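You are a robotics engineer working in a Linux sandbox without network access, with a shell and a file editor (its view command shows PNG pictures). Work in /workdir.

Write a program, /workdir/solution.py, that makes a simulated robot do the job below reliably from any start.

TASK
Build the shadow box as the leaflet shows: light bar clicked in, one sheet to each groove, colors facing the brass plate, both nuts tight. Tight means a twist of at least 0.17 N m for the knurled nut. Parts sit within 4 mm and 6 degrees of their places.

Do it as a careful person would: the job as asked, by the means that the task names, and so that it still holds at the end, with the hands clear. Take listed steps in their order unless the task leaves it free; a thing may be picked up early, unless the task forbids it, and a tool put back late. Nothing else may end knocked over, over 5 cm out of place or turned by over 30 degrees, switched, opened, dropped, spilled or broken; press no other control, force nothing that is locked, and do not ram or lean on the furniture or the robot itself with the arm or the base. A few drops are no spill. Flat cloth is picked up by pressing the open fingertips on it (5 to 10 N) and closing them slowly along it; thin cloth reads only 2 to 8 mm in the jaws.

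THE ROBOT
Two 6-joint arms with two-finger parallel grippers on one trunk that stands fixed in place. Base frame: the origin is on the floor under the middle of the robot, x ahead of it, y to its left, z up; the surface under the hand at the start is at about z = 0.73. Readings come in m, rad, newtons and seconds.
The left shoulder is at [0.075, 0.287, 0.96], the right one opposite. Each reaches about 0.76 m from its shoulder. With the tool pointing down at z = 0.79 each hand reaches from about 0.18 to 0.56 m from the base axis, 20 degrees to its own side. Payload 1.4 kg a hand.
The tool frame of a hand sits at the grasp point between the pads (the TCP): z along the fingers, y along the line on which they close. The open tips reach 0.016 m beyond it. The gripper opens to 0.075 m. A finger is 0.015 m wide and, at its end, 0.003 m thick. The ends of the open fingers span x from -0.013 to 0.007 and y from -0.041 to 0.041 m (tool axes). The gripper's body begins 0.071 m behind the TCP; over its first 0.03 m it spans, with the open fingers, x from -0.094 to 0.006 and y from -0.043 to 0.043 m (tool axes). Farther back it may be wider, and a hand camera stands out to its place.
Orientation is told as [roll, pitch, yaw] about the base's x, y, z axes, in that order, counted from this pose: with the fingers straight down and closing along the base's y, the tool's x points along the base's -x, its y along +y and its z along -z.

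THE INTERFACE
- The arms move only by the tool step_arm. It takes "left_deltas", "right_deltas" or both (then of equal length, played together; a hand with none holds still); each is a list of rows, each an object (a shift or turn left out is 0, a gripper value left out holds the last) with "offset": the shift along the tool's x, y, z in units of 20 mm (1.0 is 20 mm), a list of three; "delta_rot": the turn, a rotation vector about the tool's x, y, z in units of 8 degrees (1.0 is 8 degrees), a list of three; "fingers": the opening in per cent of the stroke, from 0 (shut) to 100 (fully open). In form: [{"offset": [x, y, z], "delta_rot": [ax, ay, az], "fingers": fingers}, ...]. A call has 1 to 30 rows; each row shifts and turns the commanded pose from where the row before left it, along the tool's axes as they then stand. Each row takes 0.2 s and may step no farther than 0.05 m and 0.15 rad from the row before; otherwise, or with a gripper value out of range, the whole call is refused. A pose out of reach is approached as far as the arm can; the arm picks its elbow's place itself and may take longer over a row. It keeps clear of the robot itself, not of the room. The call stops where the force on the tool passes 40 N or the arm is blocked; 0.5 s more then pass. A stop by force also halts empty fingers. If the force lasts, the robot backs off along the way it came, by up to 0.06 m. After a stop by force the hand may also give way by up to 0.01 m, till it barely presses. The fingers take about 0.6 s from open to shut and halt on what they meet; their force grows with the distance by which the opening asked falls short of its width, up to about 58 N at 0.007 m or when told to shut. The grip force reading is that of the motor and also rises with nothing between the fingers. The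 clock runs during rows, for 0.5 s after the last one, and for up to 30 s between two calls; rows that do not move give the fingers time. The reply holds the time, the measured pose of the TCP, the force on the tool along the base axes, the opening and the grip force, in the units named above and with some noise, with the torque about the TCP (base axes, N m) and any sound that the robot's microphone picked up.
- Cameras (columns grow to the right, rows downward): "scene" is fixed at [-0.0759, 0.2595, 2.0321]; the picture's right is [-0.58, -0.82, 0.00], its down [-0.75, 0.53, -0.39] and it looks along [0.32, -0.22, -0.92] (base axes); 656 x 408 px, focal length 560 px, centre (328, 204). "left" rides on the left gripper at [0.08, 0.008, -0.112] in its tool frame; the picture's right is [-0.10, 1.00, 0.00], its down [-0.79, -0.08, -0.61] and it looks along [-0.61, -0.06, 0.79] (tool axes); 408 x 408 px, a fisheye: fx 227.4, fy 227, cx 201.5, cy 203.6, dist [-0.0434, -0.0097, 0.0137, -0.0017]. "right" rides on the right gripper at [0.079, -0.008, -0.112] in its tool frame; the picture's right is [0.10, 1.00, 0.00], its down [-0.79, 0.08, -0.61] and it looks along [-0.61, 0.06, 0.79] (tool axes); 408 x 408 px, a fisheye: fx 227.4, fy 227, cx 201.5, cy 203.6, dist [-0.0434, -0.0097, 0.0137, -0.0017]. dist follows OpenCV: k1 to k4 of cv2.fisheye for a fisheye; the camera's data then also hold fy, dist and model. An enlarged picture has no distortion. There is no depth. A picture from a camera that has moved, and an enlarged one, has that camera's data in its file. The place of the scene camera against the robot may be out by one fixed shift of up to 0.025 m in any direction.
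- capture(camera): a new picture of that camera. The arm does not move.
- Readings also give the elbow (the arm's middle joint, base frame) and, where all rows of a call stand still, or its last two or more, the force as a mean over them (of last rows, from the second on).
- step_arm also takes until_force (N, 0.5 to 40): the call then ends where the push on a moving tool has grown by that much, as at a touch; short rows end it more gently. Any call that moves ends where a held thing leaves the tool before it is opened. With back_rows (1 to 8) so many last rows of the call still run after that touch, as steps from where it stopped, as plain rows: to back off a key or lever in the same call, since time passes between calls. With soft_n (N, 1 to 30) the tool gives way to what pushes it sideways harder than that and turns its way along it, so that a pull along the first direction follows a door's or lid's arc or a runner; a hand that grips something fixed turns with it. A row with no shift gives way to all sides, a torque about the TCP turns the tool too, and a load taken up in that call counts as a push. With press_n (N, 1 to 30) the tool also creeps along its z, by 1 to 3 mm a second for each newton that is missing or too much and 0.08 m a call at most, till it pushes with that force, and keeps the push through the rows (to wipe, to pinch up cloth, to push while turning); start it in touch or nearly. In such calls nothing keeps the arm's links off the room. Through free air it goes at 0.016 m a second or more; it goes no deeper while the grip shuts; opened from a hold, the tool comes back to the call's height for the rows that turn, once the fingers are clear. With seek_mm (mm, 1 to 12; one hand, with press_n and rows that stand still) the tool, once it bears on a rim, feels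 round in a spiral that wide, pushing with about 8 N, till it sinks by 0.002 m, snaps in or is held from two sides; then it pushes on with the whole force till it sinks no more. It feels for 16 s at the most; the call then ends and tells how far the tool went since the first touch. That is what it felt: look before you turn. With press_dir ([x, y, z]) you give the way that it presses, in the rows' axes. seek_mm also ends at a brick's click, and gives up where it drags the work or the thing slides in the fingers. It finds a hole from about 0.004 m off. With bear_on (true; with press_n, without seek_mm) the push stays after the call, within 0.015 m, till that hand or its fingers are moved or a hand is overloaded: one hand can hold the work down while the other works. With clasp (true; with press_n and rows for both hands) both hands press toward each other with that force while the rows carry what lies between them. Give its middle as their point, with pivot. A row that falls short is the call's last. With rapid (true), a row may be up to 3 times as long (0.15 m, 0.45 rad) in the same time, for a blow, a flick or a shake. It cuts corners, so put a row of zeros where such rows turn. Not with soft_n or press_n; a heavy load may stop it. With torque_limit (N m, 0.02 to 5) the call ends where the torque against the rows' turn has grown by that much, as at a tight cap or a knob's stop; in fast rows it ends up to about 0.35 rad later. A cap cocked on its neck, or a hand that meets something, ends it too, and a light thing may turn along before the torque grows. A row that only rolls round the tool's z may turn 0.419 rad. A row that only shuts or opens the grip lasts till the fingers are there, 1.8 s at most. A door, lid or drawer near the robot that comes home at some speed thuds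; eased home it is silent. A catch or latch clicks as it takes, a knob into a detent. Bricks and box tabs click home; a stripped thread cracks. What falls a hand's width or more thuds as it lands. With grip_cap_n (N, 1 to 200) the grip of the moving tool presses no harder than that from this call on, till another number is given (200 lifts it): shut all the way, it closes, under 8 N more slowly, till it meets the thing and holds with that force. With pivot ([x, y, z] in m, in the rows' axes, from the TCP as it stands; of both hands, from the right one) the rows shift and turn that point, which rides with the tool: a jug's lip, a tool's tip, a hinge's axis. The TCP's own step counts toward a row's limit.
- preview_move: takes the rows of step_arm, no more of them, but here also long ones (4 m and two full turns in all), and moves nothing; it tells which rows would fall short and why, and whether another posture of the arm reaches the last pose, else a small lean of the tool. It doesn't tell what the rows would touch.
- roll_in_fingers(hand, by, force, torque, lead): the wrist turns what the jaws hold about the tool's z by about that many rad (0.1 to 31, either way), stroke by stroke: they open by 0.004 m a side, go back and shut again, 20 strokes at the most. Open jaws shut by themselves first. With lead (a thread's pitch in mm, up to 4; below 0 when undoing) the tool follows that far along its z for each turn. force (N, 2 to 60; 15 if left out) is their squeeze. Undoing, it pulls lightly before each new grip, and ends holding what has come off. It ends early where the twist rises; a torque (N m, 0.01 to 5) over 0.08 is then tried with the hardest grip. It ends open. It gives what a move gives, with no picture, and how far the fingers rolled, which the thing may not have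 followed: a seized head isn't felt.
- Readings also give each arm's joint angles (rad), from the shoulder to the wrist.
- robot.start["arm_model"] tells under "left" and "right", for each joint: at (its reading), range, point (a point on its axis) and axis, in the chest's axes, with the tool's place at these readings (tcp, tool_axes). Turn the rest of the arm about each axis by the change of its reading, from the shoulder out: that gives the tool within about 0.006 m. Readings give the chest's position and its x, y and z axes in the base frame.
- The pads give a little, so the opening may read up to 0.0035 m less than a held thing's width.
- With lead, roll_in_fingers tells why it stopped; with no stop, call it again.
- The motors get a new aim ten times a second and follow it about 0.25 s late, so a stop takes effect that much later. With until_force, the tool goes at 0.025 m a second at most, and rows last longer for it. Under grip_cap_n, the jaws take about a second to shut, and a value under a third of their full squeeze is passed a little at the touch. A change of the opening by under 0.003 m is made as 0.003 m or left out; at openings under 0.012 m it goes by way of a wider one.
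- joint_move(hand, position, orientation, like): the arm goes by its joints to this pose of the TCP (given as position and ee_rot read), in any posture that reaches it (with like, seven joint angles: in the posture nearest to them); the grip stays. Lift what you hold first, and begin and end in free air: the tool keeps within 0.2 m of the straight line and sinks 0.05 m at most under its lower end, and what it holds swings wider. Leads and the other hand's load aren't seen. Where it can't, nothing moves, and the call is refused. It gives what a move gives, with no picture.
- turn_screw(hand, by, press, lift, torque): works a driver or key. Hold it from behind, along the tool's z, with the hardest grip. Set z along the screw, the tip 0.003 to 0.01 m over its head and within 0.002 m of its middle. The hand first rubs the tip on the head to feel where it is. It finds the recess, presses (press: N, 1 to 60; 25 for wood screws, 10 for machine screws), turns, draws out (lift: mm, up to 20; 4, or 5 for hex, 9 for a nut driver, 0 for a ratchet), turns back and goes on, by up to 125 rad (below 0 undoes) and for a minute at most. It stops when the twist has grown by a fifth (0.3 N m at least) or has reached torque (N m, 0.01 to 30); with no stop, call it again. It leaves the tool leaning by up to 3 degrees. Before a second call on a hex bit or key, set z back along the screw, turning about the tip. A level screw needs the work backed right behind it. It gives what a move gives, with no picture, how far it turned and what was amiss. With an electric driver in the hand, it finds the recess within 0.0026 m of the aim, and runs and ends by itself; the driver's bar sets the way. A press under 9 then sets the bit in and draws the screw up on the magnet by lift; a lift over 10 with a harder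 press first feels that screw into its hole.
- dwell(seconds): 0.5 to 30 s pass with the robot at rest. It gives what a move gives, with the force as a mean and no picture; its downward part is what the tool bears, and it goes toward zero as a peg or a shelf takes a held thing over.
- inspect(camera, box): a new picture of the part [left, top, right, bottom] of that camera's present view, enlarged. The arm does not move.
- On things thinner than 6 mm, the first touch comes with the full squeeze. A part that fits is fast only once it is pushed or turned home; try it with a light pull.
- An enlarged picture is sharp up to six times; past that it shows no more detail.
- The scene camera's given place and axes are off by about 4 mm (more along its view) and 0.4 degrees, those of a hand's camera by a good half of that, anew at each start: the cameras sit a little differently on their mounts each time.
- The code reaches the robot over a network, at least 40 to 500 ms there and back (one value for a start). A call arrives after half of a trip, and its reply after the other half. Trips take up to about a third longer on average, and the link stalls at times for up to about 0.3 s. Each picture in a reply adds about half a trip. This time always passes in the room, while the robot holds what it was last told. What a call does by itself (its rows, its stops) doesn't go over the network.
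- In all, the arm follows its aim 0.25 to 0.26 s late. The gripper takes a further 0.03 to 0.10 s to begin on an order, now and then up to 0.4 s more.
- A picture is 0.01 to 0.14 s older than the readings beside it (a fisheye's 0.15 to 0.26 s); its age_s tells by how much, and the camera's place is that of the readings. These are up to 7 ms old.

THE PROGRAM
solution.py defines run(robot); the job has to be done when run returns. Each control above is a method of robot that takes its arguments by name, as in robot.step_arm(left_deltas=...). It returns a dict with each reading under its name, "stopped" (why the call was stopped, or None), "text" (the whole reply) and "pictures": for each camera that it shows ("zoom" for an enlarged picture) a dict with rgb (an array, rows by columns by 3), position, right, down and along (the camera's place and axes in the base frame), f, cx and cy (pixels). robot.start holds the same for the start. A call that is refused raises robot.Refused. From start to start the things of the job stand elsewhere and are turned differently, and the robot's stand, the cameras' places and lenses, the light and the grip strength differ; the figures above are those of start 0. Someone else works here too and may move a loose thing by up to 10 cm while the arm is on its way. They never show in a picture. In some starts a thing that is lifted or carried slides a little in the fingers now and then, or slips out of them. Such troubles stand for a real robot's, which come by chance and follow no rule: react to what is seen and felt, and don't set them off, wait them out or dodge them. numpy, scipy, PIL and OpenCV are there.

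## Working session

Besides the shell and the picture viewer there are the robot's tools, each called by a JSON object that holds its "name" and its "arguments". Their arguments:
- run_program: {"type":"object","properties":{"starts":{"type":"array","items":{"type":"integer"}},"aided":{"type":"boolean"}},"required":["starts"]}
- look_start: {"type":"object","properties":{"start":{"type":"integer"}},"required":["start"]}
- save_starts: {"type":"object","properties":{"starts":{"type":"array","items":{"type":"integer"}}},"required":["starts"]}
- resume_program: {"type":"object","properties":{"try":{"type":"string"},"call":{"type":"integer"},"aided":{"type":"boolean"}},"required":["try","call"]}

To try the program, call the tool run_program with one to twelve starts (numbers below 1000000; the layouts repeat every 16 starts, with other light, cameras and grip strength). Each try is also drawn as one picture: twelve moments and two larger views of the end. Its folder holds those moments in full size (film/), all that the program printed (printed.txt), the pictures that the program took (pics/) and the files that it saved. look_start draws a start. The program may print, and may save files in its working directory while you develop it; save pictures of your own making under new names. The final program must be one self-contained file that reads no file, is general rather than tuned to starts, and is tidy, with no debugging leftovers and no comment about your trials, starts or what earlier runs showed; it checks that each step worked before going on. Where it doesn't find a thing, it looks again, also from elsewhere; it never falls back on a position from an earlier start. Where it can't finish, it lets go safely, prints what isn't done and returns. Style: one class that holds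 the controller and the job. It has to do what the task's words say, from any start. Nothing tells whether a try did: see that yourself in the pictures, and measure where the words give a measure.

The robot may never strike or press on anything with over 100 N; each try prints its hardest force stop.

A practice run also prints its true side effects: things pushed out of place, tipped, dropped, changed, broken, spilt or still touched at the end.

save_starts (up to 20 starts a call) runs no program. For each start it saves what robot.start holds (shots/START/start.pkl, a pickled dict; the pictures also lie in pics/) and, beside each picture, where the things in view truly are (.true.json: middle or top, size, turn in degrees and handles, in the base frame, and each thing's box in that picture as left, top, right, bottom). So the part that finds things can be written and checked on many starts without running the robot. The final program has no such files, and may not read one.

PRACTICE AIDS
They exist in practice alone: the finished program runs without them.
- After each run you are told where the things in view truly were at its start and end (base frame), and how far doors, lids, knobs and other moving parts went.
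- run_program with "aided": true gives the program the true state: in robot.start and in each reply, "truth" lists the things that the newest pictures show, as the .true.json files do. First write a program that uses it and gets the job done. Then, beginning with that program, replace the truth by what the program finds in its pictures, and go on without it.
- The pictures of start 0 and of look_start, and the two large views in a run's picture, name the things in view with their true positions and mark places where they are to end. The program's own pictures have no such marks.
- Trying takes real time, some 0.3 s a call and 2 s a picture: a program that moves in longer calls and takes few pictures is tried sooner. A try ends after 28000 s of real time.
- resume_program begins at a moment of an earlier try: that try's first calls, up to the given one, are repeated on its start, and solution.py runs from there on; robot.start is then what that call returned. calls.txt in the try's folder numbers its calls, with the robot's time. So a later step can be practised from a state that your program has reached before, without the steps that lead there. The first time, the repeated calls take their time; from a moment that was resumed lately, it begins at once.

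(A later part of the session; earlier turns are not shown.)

```bash
cd /workdir; cat src/d_filter.py src/e_motion.py
```

```text
# ---------------------------------------------------------------- the job

# An arm's errors: joint zeros, sag per N m, its base, its camera's mount, and what is left.
ZERO, SAG, BASE, MOUNT, REST = (slice(6 * k, 6 * k + 6) for k in range(5))
REST_SPREAD = np.repeat([0.7 * MM, 0.2 * DEG], 3)
ARM_SPREAD = np.r_[np.array([1, 1, 1, 2.5, 2.5, 2.5]) * DEG,
                   np.array([0.01, 0.1, 0.15, 0.6, 0.6, 0.01]) * DEG,
                   np.repeat([5 * MM, 0.6 * DEG], 3), np.repeat([2 * MM, 0.25 * DEG], 3), REST_SPREAD]
# What makes an arm lag its aim, in the order of lag_terms.
OFFSET, WEIGHT = slice(6, 12), slice(14, 15)
LAG_SPREAD = np.r_[np.full(6, 0.3), np.repeat([1.5 * MM, 0.25 * DEG], 3), 0.04, 0.04, 0.5]
LAG_DRIFT = np.r_[np.full(6, 0.02), np.repeat([0.5 * MM, 0.1 * DEG], 3), 0.005, 0.005, 0.02]
# The shares of a shape's edges that a picture has to show: to follow it, and to find it anew.
FOUND, LIKELY, SURE = 0.48, 0.56, 0.7
AIM_SCATTER = np.repeat([0.5 * MM, 0.13 * DEG], 3)


def spread(x=0.05, y=0.05, z=0.05, roll=0.02, pitch=0.02, yaw=0.02):
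    """Standard deviations of a pose, from millimetres and degrees."""
    return np.array([x * MM, y * MM, z * MM, roll * DEG, pitch * DEG, yaw * DEG])


class Setback(Exception):
    """A step has not worked; lost names the parts that may not be where they are thought to be."""

    def __init__(self, message, *lost):
        super().__init__(message)
        self.lost = lost


class ShadowBoxJob:
    def __init__(self, robot):
        self.robot = robot
        self.rng = np.random.default_rng(0)
        self.parts = {}
        self.furniture = {"table": [(-1, -2, 0), (2, 2, TABLE)],
                          "shelf": [(-0.3, -0.41, 0.84), (0.16, 0.41, 0.893)],
                          "trunk": [(-0.3, -0.2, 0), (0.02, 0.2, 2)]}
        self.slid = dict.fromkeys(HANDS, 0.0)
        self.arms = {hand: SimpleNamespace(index=30 * k, errors=np.zeros(30), joints=None)
                     for k, hand in enumerate(HANDS)}
        self.covariance = np.diag(np.tile(ARM_SPREAD, 2) ** 2)
        self.note(robot.start)
        self.lenses = {hand: robot.start["pictures"][hand] for hand in HANDS}
        for hand, arm in self.arms.items():
            arm.mount = inverse(arm.read) @ self.given_camera(self.lenses[hand])
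            arm.aim, arm.wish, arm.way = arm.read, arm.joints, np.zeros(6)
            arm.lag, arm.trust = np.r_[np.ones(6), np.zeros(9)], np.diag(LAG_SPREAD ** 2)
        self.list_parts()

    # ------------------------------------------------------------ the model of the scene

    def list_parts(self):
        """Enters all parts, with the place where the search for each is to begin."""
        self.put("plinth", spot(0.38, 0, TABLE), spread(), form=PLINTH)
        for hand, form, racks in (("left", PAPER_TRAY, PAPER_RACKS), ("right", WOOD_TRAY, WOOD_RACKS)):
            self.put(TRAYS[hand], spot(0.39, 0.3 * HANDS[hand], TABLE), spread(), form=form)
            for name, rack in zip(RACKED[hand], racks):
                self.put(name, spot(*np.array(rack) * MM, TRAY_FLOOR),
                         spread(2, 0.5, 0.2, 2.5, 0.1, 0.5), TRAYS[hand], SHEET)
        for hand, rack in zip(HANDS, SIDE_RACKS):
            self.put(hand + " side", spot(*np.array(rack) * MM, TRAY_FLOOR),
                     spread(1, 3, 0.2, 0.2, 1.5, 1), "paper tray", SIDE)
        for name, form in LOOSE.items():
            self.put(name, spot(z=TRAY_FLOOR), spread(), "wood tray", form)
        self.missing = {*BASES, *LOOSE}

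    def note(self, reply):
        """Takes in the readings; the farther an arm has gone, the less its last sight holds."""
        self.reply = reply
        for hand, arm in self.arms.items():
            angles = Rotation.from_euler("xyz", reply[hand + "_ee_rot"]).as_matrix()
            arm.read = frame(reply[hand + "_position"], angles @ DOWN)
            arm.gap = reply[hand + "_finger_gap"]
            arm.force = np.array(reply[hand + "_force"])
            joints = solve(hand, arm.read)
            if arm.joints is not None:
                self.fade(arm, np.exp(-0.01 - np.linalg.norm(joints - arm.joints) / 0.8))
            arm.joints = joints

    def fade(self, arm, kept):
        rest = np.arange(30)[REST] + arm.index
        arm.errors[REST] *= kept
        self.covariance[rest] *= kept
        self.covariance[:, rest] *= kept
        self.covariance[rest, rest] += REST_SPREAD ** 2 * (1 - kept ** 2)

    @staticmethod
    def given_camera(picture):
        axes = np.array([picture["right"], picture["down"], picture["along"]]).T
        return frame(picture["position"], Rotation.from_matrix(axes).as_matrix())

    def put(self, name, pose, doubt, parent=None, form=None):
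        """Enters a part anew, at a pose in its parent's frame: a part, a hand or the room."""
        if name not in self.parts:
            self.parts[name] = SimpleNamespace(index=len(self.covariance), form=form)
            self.covariance = np.pad(self.covariance, (0, 6))
        part = self.parts[name]
        part.pose, part.parent = pose, parent
        own = np.arange(6) + part.index
        self.covariance[own] = self.covariance[:, own] = 0
        self.covariance[own, own] = doubt ** 2

    def loosen(self, name, doubt):
        """Adds doubt to a part's pose: in its own axes, or in the tool's if it is held."""
        part = self.parts[name]
        modes = adjoint(inverse(part.pose) if part.parent in HANDS else np.eye(4)) * doubt
        own = slice(part.index, part.index + 6)
        self.covariance[own, own] += modes @ modes.T

    def true_tool(self, hand, joints):
        """Where the tool truly is at these readings, and how that follows from the errors."""
        arm, base = self.arms[hand], frame(shoulder(hand))
        torques = gravity_torques(*chain(hand, joints))
        points, axes, tool = chain(hand, joints + arm.errors[ZERO] + arm.errors[SAG] * torques)
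        tool = base @ nudge(arm.errors[BASE]) @ inverse(base) @ tool @ nudge(arm.errors[REST])
        slopes = np.zeros((6, len(self.covariance)))
        own = slopes[:, arm.index:arm.index + 30]
        own[:, ZERO] = np.c_[np.cross(points, axes), axes].T
        own[:, SAG] = own[:, ZERO] * torques
        own[:, BASE], own[:, REST] = adjoint(base), adjoint(tool)
        return tool, slopes

    def locate(self, name):
        """Pose of a part or a tool in the room, with its slopes along the filter's state."""
        if name is None:
            return np.eye(4), np.zeros((6, len(self.covariance)))
        if name in self.arms:
            return self.true_tool(name, self.arms[name].joints)
        part = self.parts[name]
        pose, slopes = self.locate(part.parent)
        pose = pose @ part.pose
        slopes[:, part.index:part.index + 6] = adjoint(pose)
        return pose, slopes

    def where(self, name):
        return self.locate(name)[0]

    def camera(self, hand):
        arm = self.arms[hand]
        pose, slopes = self.locate(hand)
        pose = pose @ arm.mount @ nudge(arm.errors[MOUNT])
        slopes[:, arm.index:arm.index + 30][:, MOUNT] = adjoint(pose)
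        return pose, slopes

    def state(self):
        return ({hand: arm.errors.copy() for hand, arm in self.arms.items()},
                {name: part.pose for name, part in self.parts.items()})

    def set_state(self, state, change):
        for hand, arm in self.arms.items():
            arm.errors = state[0][hand] + change[arm.index:arm.index + 30]
        for name, part in self.parts.items():
            part.pose = state[1][name] @ nudge(change[part.index:part.index + 6])

    # ------------------------------------------------------------ seeing

    def photo(self, hand, points=None, margin=8):
        """A picture from a hand, enlarged about these points if any are given."""
        if points is None:
            picture = self.robot.capture(camera=hand)["pictures"][hand]
        else:
            lens = self.lenses[hand]
            pixels = project(lens, carry(inverse(self.camera(hand)[0]), points))
            size = np.array(lens["rgb"].shape[1::-1])
            pixels = pixels.clip(0.08 * size, 0.92 * size)
            middle = (pixels.min(0) + pixels.max(0)) / 2
            half = np.maximum(np.ptp(pixels, axis=0) / 2 + margin, 30)
            box = np.r_[middle - half, middle + half].clip(*np.outer((0.04, 0.96), np.tile(size, 2)))
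            picture = self.robot.inspect(camera=hand, box=[int(v) for v in box])["pictures"]["zoom"]
        return self.develop(hand, picture)

    def develop(self, hand, picture):
        smooth = cv2.GaussianBlur(picture["rgb"].astype(np.float32), (0, 0), 0.6)
        grain = np.median(np.linalg.norm(smooth[:, 1:] - smooth[:, :-1], axis=2))
        return dict(picture, hand=hand, smooth=smooth, grain=0.5 * grain + 0.3)

    def in_sight(self, points, eye, gone=None):
        """Which points no part and no hand hides."""
        seen = np.ones(len(points), bool)
        for name, form in self.things().items():
            back = inverse(self.where(name))
            own, own_eye = carry(back, points), carry(back, eye)
            for planes in form.planes * (name != gone):
                seen[seen] = ~screened(own[seen], own_eye, planes)
        return seen

    def marks_on(self, picture, names):
        """Points along the parts' edges that the picture should show."""
        camera = self.camera(picture["hand"])[0]
        found = []
        for number, name in enumerate(names):
            pose, edges = self.where(name), self.things()[name].edges
            to_camera = inverse(camera) @ pose
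            rays = unit(inverse(to_camera)[:3, 3] - edges[:, :3])
            facing = np.c_[(edges[:, 6:9] * rays).sum(1), (edges[:, 9:12] * rays).sum(1)]
            outline = facing.prod(1) < 0
            shown = outline | (facing.min(1) > 0) & (edges[:, 12] == 0)
            ends = project(picture, carry(to_camera, edges[:, :6].reshape(-1, 2, 3)))
            lengths = np.linalg.norm(ends[:, 1] - ends[:, 0], axis=1)
            counts = np.round(np.minimum(lengths / 5, 150) + 0.15).astype(int) * shown
            which = np.repeat(np.arange(len(edges)), counts)
            share = (np.arange(len(which)) - (np.cumsum(counts) - counts)[which] + 0.5) / counts[which]
            edges, course = edges[which], edges[which, 3:6] - edges[which, :3]
            own = edges[:, :3] + share[:, None] * course
            found.append(np.c_[carry(pose, own), own, unit(course), edges[:, 6:9] + edges[:, 9:12],
                               edges[:, 13] * outline[which], np.full(len(own), number), which, share])
        table = np.vstack(found)
        ahead = carry(inverse(camera), table[:, :3])
        table = table[in_picture(picture, project(picture, ahead)) & (ahead[:, 2] > 0.01)]
        table = table[self.in_sight(table[:, :3], camera[:3, 3])]
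        return SimpleNamespace(own=table[:, 3:6], course=table[:, 6:9], outward=table[:, 9:12],
                               tone=table[:, 12], part=table[:, 13].astype(int), names=names,
                               edge=table[:, 14].astype(int), share=table[:, 15])

    def lay(self, picture, marks):
        """Lays the marks over the picture; slopes tells how the state shifts them crosswise."""
        camera, camera_slopes = self.camera(picture["hand"])
        count = len(marks.own)
        marks.pixels, marks.normals = np.zeros((2, count, 2))
        marks.tones, marks.scales = np.zeros((2, count))
        marks.slopes = np.zeros((count, len(self.covariance)))
        for number, name in enumerate(marks.names):
            mine = marks.part == number
            pose, slopes = self.locate(name)
            points = carry(pose, marks.own[mine])
            pixels = project(picture, carry(inverse(camera), points))
            flow = np.stack([project(picture, carry(inverse(camera), points + 1e-5 * axis)) - pixels
                             for axis in np.eye(3)], axis=2) / 1e-5
            normals = unit(np.einsum("nij,nj->ni", flow, marks.course[mine] @ pose[:3, :3].T))
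            normals = normals[:, ::-1] * (-1, 1)
            pull = np.einsum("ni,nij->nj", normals, flow)
            outward = (pull * (marks.outward[mine] @ pose[:3, :3].T)).sum(1)
            marks.pixels[mine], marks.normals[mine] = pixels, normals
            marks.tones[mine] = marks.tone[mine] * np.sign(outward)
            marks.scales[mine] = np.linalg.norm(pull, axis=1)
            marks.slopes[mine] = np.c_[pull, np.cross(points, pull)] @ (slopes - camera_slopes)

    def match(self, picture, names):
        """Fits the named parts to a picture and returns the fit, without taking it over."""
        start, change = self.state(), np.zeros(len(self.covariance))
        values, vectors = np.linalg.eigh(self.covariance)
        root = vectors * np.sqrt(values.clip(0))
        fit = SimpleNamespace(start=start, change=change, covariance=self.covariance, quality=0.0,
                              likeness=0.0, evidence=-np.inf, count=0, surprise=0.0)
        marks = self.marks_on(picture, names)
        if len(marks.own) < 30:
            return fit
        self.lay(picture, marks)
        modes = marks.slopes @ root
        reach = int(min(3 * np.sqrt((modes ** 2).sum(1).max()) + 4, 90))
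        _, sizes, ways = np.linalg.svd(modes, full_matrices=False)
        ways = ways[sizes > 0.5 * np.sqrt(len(modes))][:8]
        white = np.zeros(len(root))
        if len(ways):
            few = slice(None, None, len(modes) // 500 + 1)
            strength = edge_profiles(picture, marks, reach)[0]
            white = likeliest_shift(strength[few], modes[few] @ ways.T, self.rng) @ ways
        for number, slack in enumerate((3.0, 2.0, 1.5, 1.0, 1.0)):
            self.set_state(start, root @ white)
            if number in (0, 2):
                marks = self.marks_on(picture, names)
            if len(marks.own) < 30:
                self.set_state(start, change)
                return fit
            self.lay(picture, marks)
            noise = np.hypot(0.35, 0.12 * MM * marks.scales)
            offsets, strength = nearest_edges(*edge_profiles(picture, marks, 7), 1.5 * slack * noise[:, None] / 0.5)
            modes, step = marks.slopes @ root, np.zeros(len(root))
            for _ in range(3):
                misses = (offsets - modes @ step) / (slack * noise)
                weights = strength / (1 + misses ** 2 / 2) ** 2 / (2.5 * noise) ** 2
                information = np.eye(len(root)) + modes.T @ (modes * weights[:, None])
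                step = np.linalg.solve(information, modes.T @ (weights * offsets) - white)
            white = white + step
        misses = (offsets - modes @ step) / noise
        marks.hits = np.minimum(2 * strength, 1) * np.exp(-misses ** 2 / 4.5)
        fit.change, fit.covariance = root @ white, root @ np.linalg.solve(information, root.T)
        first = marks.hits[marks.part == 0]
        fit.quality = min(marks.hits.mean(), (first.sum() + 2) / (len(first) + 4))
        fit.likeness = min(fit.quality, all_round(marks))
        fit.evidence = (marks.hits - 0.4).sum()
        fit.count, fit.surprise = len(misses), np.linalg.norm(white)
        fit.marks = marks
        self.set_state(start, change)
        return fit

    def adopt(self, fit):
        self.set_state(fit.start, fit.change)
        self.covariance = (fit.covariance + fit.covariance.T) / 2

    def see(self, picture, *names, strays=()):
        """Updates the model if the named parts are in a picture; strays tell how they may be off."""
        best, covariance = self.match(picture, names), self.covariance
        for name, doubt in strays:
            if best.quality < 0.75:
                self.covariance = covariance.copy()
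                self.loosen(name, doubt)
                fit = self.match(picture, names)
                best = fit if fit.quality > best.quality + 0.08 else best
        self.covariance = covariance
        if best.quality >= FOUND:
            self.adopt(best)
        return best.quality >= FOUND

    def outline(self, name, margin=0.0):
        corners = carry(self.where(name), self.parts[name].form.corners)
        return np.vstack(corners + margin * COMPASS[:, None])

    def look(self, hand, *names, about=None, strays=()):
        """Takes an enlarged picture of parts and tells if they were found in it."""
        picture = self.photo(hand, self.outline(names[0], 0.015) if about is None else about)
        return self.see(picture, *names, strays=strays)

    def sight_fingers(self, hand):
        """The fingertips show how the camera sits on its mount."""
        self.grip(hand, 0.03)
        self.look(hand, hand, about=carry(self.where(hand), [(0, -0.025, 0.016), (0, 0.025, -0.02)]))

    # ------------------------------------------------------------ moving

    def joints_for(self, hand, pose):
        """The readings at which the tool truly stands at this pose."""
        errors, base = self.arms[hand].errors, frame(shoulder(hand))
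        plain = base @ inverse(base @ nudge(errors[BASE])) @ pose @ inverse(nudge(errors[REST]))
        joints = solve(hand, plain) - errors[ZERO]
        return joints - errors[SAG] * gravity_torques(*chain(hand, joints))

    def reaches(self, hand, pose, room):
        return joint_room(self.joints_for(hand, pose)) > room

    def rows_to(self, hand, aim):
        arm = self.arms[hand]
        step = twist_of(inverse(arm.aim) @ aim)
        count = int(max(np.linalg.norm(step[:3]) / 0.049, np.linalg.norm(step[3:]) / 0.148)) + 1
        arm.aim = aim
        return [{"offset": list(turn(-step[3:] * k / count) @ step[:3] / count / 0.02),
                 "delta_rot": list(step[3:] / count / (8 * DEG))} for k in range(count)]

    def play(self, hand, path, free=True, push=(0, 0, 0), **limits):
        """Passes through joint readings, one a row, leading the soft joints by what they lag."""
        arm, rows = self.arms[hand], []
        start = arm.joints
        if free:
            arm.wish, arm.way = start, np.zeros(6)
        for count, joints in enumerate([*path, path[-1]]):
            arm.way, arm.wish = (arm.way + (joints - arm.wish) / 0.002).clip(-1, 1), joints
            strain = screws(hand, joints)[:3].T @ push / STIFFNESS * min((count + 1) / len(path), 1)
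            aim = joints + lag_terms(hand, joints, arm.way) @ arm.lag + strain
            rows += self.rows_to(hand, chain(hand, aim.clip(JOINT_LOW - 0.05, JOINT_HIGH - 0.005))[2])
        for k in range(0, len(rows), 30):
            self.note(self.robot.step_arm(**{hand + "_deltas": rows[k:k + 30]}, **limits))
            if self.reply["stopped"] or "out of reach" in self.reply["text"]:
                self.lose_aim(hand)
                raise Setback(f"the {hand} arm has stopped: {self.reply['stopped'] or 'out of reach'}")
        if free:
            self.learn_lag(hand, np.linalg.norm(arm.joints - start))

    def lose_aim(self, hand):
        """The robot has cut a move short, and aims the arm at about where it stands."""
        arm = self.arms[hand]
        arm.aim, arm.wish, arm.way = arm.read, arm.joints, np.zeros(6)
        self.unlearn(hand, OFFSET, 0.0, 2 * LAG_SPREAD[OFFSET])
        if not self.reply["stopped"]:
            arm.aim = chain(hand, arm.joints + lag_terms(hand, arm.joints, arm.way) @ arm.lag)[2]

    def unlearn(self, hand, terms, value, doubt):
        arm, terms = self.arms[hand], np.arange(len(LAG_SPREAD))[terms]
        arm.lag[terms] = value
        arm.trust[terms] = arm.trust[:, terms] = 0
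        arm.trust[terms, terms] = doubt ** 2

    def learn_lag(self, hand, way_gone):
        """Each joint that has just slid shows how far it lags."""
        arm = self.arms[hand]
        slid = abs(arm.way) == 1
        terms = lag_terms(hand, arm.joints, arm.way)[slid]
        surprise = (solve(hand, arm.aim) - arm.joints)[slid] - terms @ arm.lag
        scatter = terms[:, OFFSET] * AIM_SCATTER
        arm.trust += np.diag(LAG_DRIFT ** 2) * (0.2 + min(way_gone / 0.3, 2))
        expected = terms @ arm.trust @ terms.T + scatter @ scatter.T + np.eye(slid.sum()) * 0.0012 ** 2
        expected *= max(1, surprise @ np.linalg.solve(expected, surprise) / 15)
        gain = np.linalg.solve(expected, terms @ arm.trust).T
        arm.lag += gain @ surprise
        arm.trust -= gain @ terms @ arm.trust

    def glide(self, hand, *poses, pace=0.012, free=True, **options):
        """Moves the tool along straight lines; in contact it goes on from where it was told to be."""
        arm, path = self.arms[hand], []
        last = self.true_tool(hand, arm.joints if free else arm.wish)[0]
        for pose in poses:
            step = twist_of(inverse(last) @ pose)
            length = max(np.linalg.norm(step[:3]), 0.25 * np.linalg.norm(step[3:]), 1e-6)
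            shares = np.linspace(0, 1, int(length / pace) + 2)[1:]
            if free and pose is poses[-1]:
                easing = 1 - np.array([6, 3, 1.2, 0.3]) * MM / length
                shares = np.union1d(shares, easing[easing > 1 - shares[0]])
            path += [self.joints_for(hand, between(last, pose, share)) for share in shares]
            last = pose
        self.play(hand, path, free, **options)

    def swing(self, hand, *postures, pace=0.1):
        """Moves by the joints, starting and ending each leg gently."""
        path = [self.arms[hand].joints]
        for goal in postures:
            count = int(np.linalg.norm(goal - path[-1]) / pace) + 3
            speeds = np.minimum(np.minimum(np.arange(count) + 1, count - np.arange(count)), 3)
            path += list(path[-1] + np.outer(np.cumsum(speeds) / speeds.sum(), goal - path[-1]))
        self.play(hand, path[1:])

    def grip(self, hand, gap, **options):
        rows = [{"fingers": float(np.clip(gap / 0.075 * 100, 0, 100))}]
        self.note(self.robot.step_arm(**{hand + "_deltas": rows}, **options))
        return self.arms[hand].gap
```

```bash
cd /workdir; cat src/f_plan.py src/g_find.py
```

```text
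    # ------------------------------------------------------------ keeping clear

    def things(self):
        """The shapes of both hands and of all parts."""
        forms = {hand: hand_shape(round(arm.gap / MM)) for hand, arm in self.arms.items()}
        forms.update({name: part.form for name, part in self.parts.items()
                      if not self.missing & {name, part.parent}})
        return forms

    def load(self, bearer):
        """The parts that a hand or a part is known to bear."""
        return [name for name, part in self.parts.items()
                if part.parent == bearer and name not in self.missing]

    def gauge(self, hand, gap=None, ignore=(), laden=True):
        """A function that tells how much room the arm has, beyond its doubt, at some readings."""
        other, load = OTHER[hand], self.load(hand)
        links = arm_points(other, self.arms[other].joints)
        unseen = [[(0, -2, 0), (2, 2, TABLE + 0.17)]] * bool(self.missing & set(BASES))
        fixed = np.array([*self.furniture.values(), *unseen, *zip(links - 0.05, links + 0.05)])
        world = [(np.eye(4), fixed)]
        for name, form in self.things().items():
            if name not in (hand, *load, *ignore):
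                world.append((inverse(self.where(name)), form.boxes + np.c_[both(0.02 * (name == other))].T))
        body = [hand_shape(round((self.arms[hand].gap if gap is None else gap) / MM)).skin]
        body += [carry(self.parts[name].pose, self.parts[name].form.skin) for name in load if laden]
        body = np.vstack(body)
        margins = np.r_[0.5 * MM + 0.04 * np.linalg.norm(body - TIP, axis=1), np.full(len(links), 0.045)]

        def clearance(joints):
            points = np.vstack([carry(self.true_tool(hand, joints)[0], body), arm_points(hand, joints)])
            upper_arm = np.linspace(shoulder(hand) - 0.04 * Z, chain(hand, joints)[0][2], 6)
            least = min(0.03, cdist(points[:len(body):5], upper_arm).min() - 0.06)
            for back, boxes in world:
                own = carry(back, points)
                near = outside(own, boxes[:, 0].min(0), boxes[:, 1].max(0)) < margins + least
                if near.any():
                    gaps = outside(own[near, None], boxes[:, 0], boxes[:, 1]).min(1)
                    least = min(least, (gaps - margins[near]).min())
            return least
        return clearance

    def best_pose(self, hand, options, gap=None, ignore=(), spare=0.0):
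        """Of options (cost, poses to be reached), the number of the one with the most room."""
        clearance = self.gauge(hand, gap, ignore, laden=False)
        postures = [[self.joints_for(hand, pose) for pose in poses] for _, poses in options]
        costs = [cost + np.exp(-min(map(joint_room, joints)) / (4 * DEG))
                 for (cost, _), joints in zip(options, postures)]
        best, least = None, np.inf
        for number in np.argsort(costs):
            cost = costs[number]
            for joints in postures[number]:
                if cost < least:
                    cost += np.exp((spare - clearance(joints)) / (2 * MM))
            if cost < least:
                best, least = number, cost
        return best, least

    def route(self, hand, goal):
        """Postures that lead to the goal through free air, from a lazily checked road map."""
        start, clearance = self.arms[hand].joints, self.gauge(hand)
        ends = [(chain(hand, joints)[2], clearance(joints)) for joints in (start, goal)]

        def free(joints):
            tool = chain(hand, joints)[2]
            needs = [room + 0.15 * np.linalg.norm(tool[:3, 3] - pose[:3, 3]) for pose, room in ends]
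            return clearance(joints) > min(12 * MM, *needs) - 1.5 * MM

        nodes, checked = [start, goal], {}
        for count in (0, 20, 60, 200):
            for share in self.rng.uniform(-0.4, 1.4, count).clip(0, 1):
                pose = chain(hand, start + share * (goal - start))[2]
                pose[:3, 3] += Z * self.rng.uniform(0, 0.16) + self.rng.normal(size=3) * self.rng.uniform(0, 0.08)
                joints = solve(hand, pose).clip(JOINT_LOW + 0.05, JOINT_HIGH - 0.05)
                if free(joints):
                    nodes.append(joints)
            lengths = np.linalg.norm(np.array(nodes)[:, None] - nodes, axis=2) + 0.05
            for _ in range(3 * count + 1):
                for (a, b), passable in checked.items():
                    lengths[a, b] *= passable
                before = dijkstra(lengths, indices=1, return_predecessors=True)[1]
                if before[0] < 0:
                    break
                way = [0]
                while way[-1] != 1:
                    way.append(before[way[-1]])
                for a, b in zip(way, way[1:]):
                    if (a, b) not in checked:
                        steps = np.linspace(nodes[a], nodes[b], int(lengths[a, b] / 0.035) + 2)
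                        checked[a, b] = checked[b, a] = all(map(free, self.rng.permutation(steps)))
                    if not checked[a, b]:
                        break
                else:
                    return [nodes[k] for k in way[1:]]
        raise Setback(f"the {hand} arm finds no free way")

    def come_clear(self, hand):
        """Draws a hand that is in among things straight up, as far as it needs and reaches."""
        clearance, start = self.gauge(hand), self.where(hand)
        for height in np.arange(0, 0.16, 0.01):
            joints = self.joints_for(hand, lifted(start, height))
            if clearance(joints) > 0 or joint_room(joints) < 0.05:
                break
        if height > 0:
            self.glide(hand, lifted(start, height))

    def travel(self, hand, pose):
        goal = self.joints_for(hand, pose).clip(JOINT_LOW + 0.02, JOINT_HIGH - 0.02)
        if self.gauge(hand)(goal) < -0.02:
            raise Setback(f"something is in the {hand} arm's way")
        if abs(goal - self.arms[hand].joints).max() > 0.03:
            self.come_clear(hand)
            self.swing(hand, *self.route(hand, goal))

    def park(self, hand):
        side = HANDS[hand]
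        self.travel(hand, frame((0.21, 0.44 * side, 1.02), pointing(40 * DEG * side, 10 * DEG)))

    def park_both(self):
        for hand in HANDS:
            self.park(hand)

    def watch(self, hand, points, yaws):
        """Sets a free hand's camera to see some points, facing one of these ways if it can."""
        arm, options = self.arms[hand], []
        self.grip(hand, 0.075)
        for (rank, yaw), tilt, distance in product(enumerate(yaws), (0, 15, 30, 45), (0.23, 0.29, 0.36)):
            target = arm.mount[:3, 3] + distance * turn(-Y * 22 * DEG) @ Z
            pose = frame(points.mean(0), pointing(yaw * DEG, tilt * DEG)) @ frame(-target)
            if self.reaches(hand, pose, 0):
                hidden = 1 - self.in_sight(points, carry(pose, arm.mount[:3, 3]), hand).mean()
                options.append((5 * hidden + 0.1 * rank + 4 * distance - tilt / 100, [pose]))
        for _ in range(min(4, len(options))):
            number, cost = self.best_pose(hand, options, spare=0.015)
            with suppress(Setback):
                if cost < 8:
                    self.travel(hand, options.pop(number)[1][0])
                    return True
        return False

    # ------------------------------------------------------------ finding

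    def likely_poses(self, picture, form, rest, middle, reach):
        """Poses of a resting shape within reach of a point that suit a picture, best first."""
        step, back = 1.5 * MM, inverse(self.camera(picture["hand"])[0])
        marks, courses, spots, halo = template(form, rest)
        span, rim = int(reach / step), int(np.linalg.norm(marks, axis=1).max() / step) + 8
        grid = (np.moveaxis(np.indices([2 * (span + rim) + 1] * 2), 0, -1) - span - rim) * step

        @lru_cache(maxsize=None)
        def layers(height):
            points = np.dstack([grid, np.full(grid.shape[:2], height * MM)]) + middle
            pixels = project(picture, carry(back, points))
            view, shown = pick(picture["smooth"], pixels), in_picture(picture, pixels, 4)
            colour = likeness(view, form.colour) if form.colour else 0
            return [layer * shown for layer in (*edge_fields(view), colour)]

        def mean(points, yaw, kinds=repeat(8)):
            cells = np.round(points @ turn(Z * yaw)[:2].T / step).astype(int) + rim
            return sum(layers(round(z / MM))[kind][i:i + 2 * span:2, j:j + 2 * span:2] / len(points)
                       for (i, j), z, kind in zip(cells, points[:, 2], kinds))

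        yaws = np.arange(0, 360, 4) * DEG
        scores = np.array([mean(marks, yaw, np.round((courses + yaw) / np.pi * 8).astype(int) % 8)
                           + mean(spots, yaw) - 0.6 * np.max([mean(side, yaw) for side in halo], 0)
                           for yaw in yaws])
        while True:
            k, i, j = np.unravel_index(scores.argmax(), scores.shape)
            yield spot(*middle + np.array([2 * i - span, 2 * j - span, 0]) * step, yaws[k]) @ rest
            alike = abs(np.sin(yaws - yaws[k])) * rim * step < 0.04
            scores[alike, max(i - 5, 0):i + 6, max(j - 5, 0):j + 6] = -1

    def suppose(self, hand, name, pose):
        """Enters a part where a hand's camera shows it, so that it shares that camera's error."""
        self.put(name, pose, spread(12 if self.parts[name].form is BAR else 4, 4, 0.3, yaw=2.5))
        camera, slopes = self.camera(hand)
        ray, flow = (pose - camera)[:3, 3], adjoint(frame(-pose[:3, 3])) @ slopes
        mixing, index = np.eye(len(self.covariance)), self.parts[name].index
        own = mixing[index:index + 6]
        own += np.vstack([flow[:3] - np.outer(ray / ray[2], flow[2]), np.outer(Z, flow[5])])
        own[:] = adjoint(frame(rotation=pose[:3, :3].T)) @ own
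        self.covariance = mixing @ self.covariance @ mixing.T

    def either_way(self, hand, name, pose):
        """The better fit of a part to a close-up: at this pose, or turned half round."""
        self.suppose(hand, name, pose)
        points = self.outline(name, 0.02)
        picture, middle, fits = self.photo(hand, points), frame((points.min(0) + points.max(0)) / 2), []
        for way in (0, np.pi):
            self.suppose(hand, name, middle @ spot(yaw=way) @ inverse(middle) @ pose)
            fits.append(self.match(picture, self.woodwork(name)))
        return max(fits, key=lambda fit: fit.evidence)

    def woodwork(self, base, *but):
        """A part with the wooden parts that it bears."""
        return [base] + [name for name in self.load(base)
                         if self.parts[name].form.colour == WALNUT and name not in but]

    def ground(self, name, point):
        """The height of the broad top that a part would stand on at a point, and whose it is."""
        tops = [(TABLE, None)]
        for other, form in self.things().items():
            if name in LOOSE and other != name and other in (*BASES, "lid"):
                pose, (low, high) = self.where(other), form.boxes[0]
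                if outside(carry(inverse(pose), point)[:2], low[:2], high[:2]) < 0:
                    tops.append((pose[2, 3] + high[2], other))
        return max(tops, key=lambda top: top[0])

    def taken(self, point, but):
        """Tells if some other part is at a point."""
        return any(outside(carry(inverse(self.where(name)), point), *box) < 3 * MM
                   for name, form in self.things().items() if name != but for box in form.boxes)

    def pick_out(self, hand, name, last, reach):
        """Searches a hand's view for a part about its last pose; returns the best fit."""
        form, middle = self.parts[name].form, np.r_[last[:2, 3], self.ground(name, last[:3, 3])[0]]
        picture = self.photo(hand, None if name in BASES else middle + reach * COMPASS)
        guesses = zip(*[self.likely_poses(picture, form, rest, middle, reach) for rest in form.rests])
        settled, fits = lifted(last, middle[2] - carry(last, form.corners)[:, 2].min()), []
        for poses in islice(linked([[settled]], guesses), 9):
            for pose in poses:
                centre = carry(pose, form.boxes[0].mean(0))
                rise = self.ground(name, centre)[0] - middle[2]
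                if name in BASES or not self.taken(centre + rise * Z, name):
                    fits.append(self.either_way(hand, name, lifted(pose, rise)))
            if any(fit.likeness > SURE for fit in fits):
                break
        return max(fits, key=lambda fit: fit.likeness, default=None)

    def hover(self, hand, point, yaw=90, back=0.03):
        """Holds a hand's camera high over a point, as near as the arm gets."""
        axes = pointing(-yaw * DEG * HANDS[hand], -8 * DEG)
        x, y, _ = point + back * axes[:, 0]
        poses = [frame(np.r_[place[:2], 1.0], axes)
                 for place in np.linspace((max(x, 0.25), y, 0), shoulder(hand) + 0.2 * X, 30)]
        self.park(OTHER[hand])
        self.grip(hand, 0)
        self.travel(hand, next((pose for pose in poses if self.reaches(hand, pose, 0.12)), poses[-1]))

    def find(self, hand, name):
        """Looks down on a part's last place from several sides, ever more widely."""
        last, pose, parent = self.where(name), self.parts[name].pose, self.parts[name].parent
        for yaw, back, reach in ((90, 0.03, 0.16), (40, 0.03, 0.18), (90, 0.11, 0.26), (0, 0.05, 0.26)):
            with suppress(Setback):
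                self.hover(hand, last[:3, 3], yaw, back)
            self.missing.discard(name)
            fit = self.pick_out(hand, name, last, reach)
            if fit and fit.likeness > LIKELY:
                self.adopt(fit)
                bearer = self.ground(name, self.outline(name).mean(0))[1]
                if bearer in TRAYS.values():
                    self.attach(name, bearer, spread(1.5, 1.5, 0.3, yaw=1))
                return
            self.put(name, pose, spread(), parent)
            self.missing.add(name)
        raise Setback(f"the {name} is not to be found")

    def find_front(self, hand, name):
        """Looks at a long side of a part, which shows which way it faces."""
        pose, (low, high) = self.where(name), self.parts[name].form.boxes[0]
        across, yaw = np.cross(Z, pose[:3, 0]) @ pose[:3, :3], heading(pose) / DEG
        spots = [(low + high) / 2 + (high - low) * (a * X + b * across)
                 for a in (-0.2, 0, 0.2) for b in both(0.52)]
        if not self.watch(hand, carry(pose, spots), np.c_[fan(yaw - 90, 60), fan(yaw + 90, 60)].ravel()):
            raise Setback(f"the front of the {name} is not to be seen", name)
        self.adopt(self.either_way(hand, name, pose))

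    def find_trays(self):
        for hand, tray in TRAYS.items():
            if tray in self.missing:
                self.find(hand, tray)
                for name in LOOSE:
                    if name in self.missing and self.parts[name].parent == tray:
                        with suppress(Setback):
                            self.find(hand, name)

    def find_plinth(self):
        """Finds the plinth and its brass plate with one hand, and shows it to the other."""
        if "plinth" in self.missing:
            y = self.where("plinth")[1, 3]
            hand = min(HANDS, key=lambda hand: len(self.load(hand)) - HANDS[hand] * y)
            self.find(hand, "plinth")
            self.find_front(hand, "plinth")
            if not self.load(OTHER[hand]):
                self.hover(OTHER[hand], self.where("plinth")[:3, 3])
                self.look(OTHER[hand], *self.woodwork("plinth"))
            self.park_both()

    def survey(self):
        for hand in HANDS:
            self.sight_fingers(hand)
            self.park(hand)
        self.find_trays()
        x, y, _ = self.middle = np.mean([self.where(tray)[:3, 3] for tray in TRAYS.values()], axis=0)
        self.furniture["leaflet"] = [(x + 0.225, y - 0.3, 0), (x + 0.5, y + 0.3, 1.0)]
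        self.put("plinth", frame(self.middle), spread())
        self.missing.add("plinth")
        self.find_plinth()

    def begin(self, hand, name):
        """Finds what is missing of the things that a step needs, and parks the other hand."""
        self.find_trays()
        self.find_plinth()
        if name in self.missing:
            self.find(hand, name)
        self.park(OTHER[hand])

    def sort_sheets(self, hand):
        """Tells the sheets in a tray apart by their colours."""
        names, misfits = RACKED[hand], []
        self.watch(hand, np.vstack([carry(self.where(name), SHEET_BORDER) for name in names]), fan(0, 45))
        for name in names:
            picture = self.photo(hand, self.outline(name))
            self.see(picture, name)
            camera, points = self.camera(hand)[0], carry(self.where(name), SHEET_BORDER)
            pixels = project(picture, carry(inverse(camera), points))
            shown = self.in_sight(points, camera[:3, 3]) & in_picture(picture, pixels)
            colours = pick(picture["smooth"], pixels[None])[0]
            misfits.append([-likeness(colours, SHEETS[other])[shown].sum() for other in names])
        order = linear_sum_assignment(misfits)[1]
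        self.parts.update(zip([names[k] for k in order], [self.parts[name] for name in names]))
```

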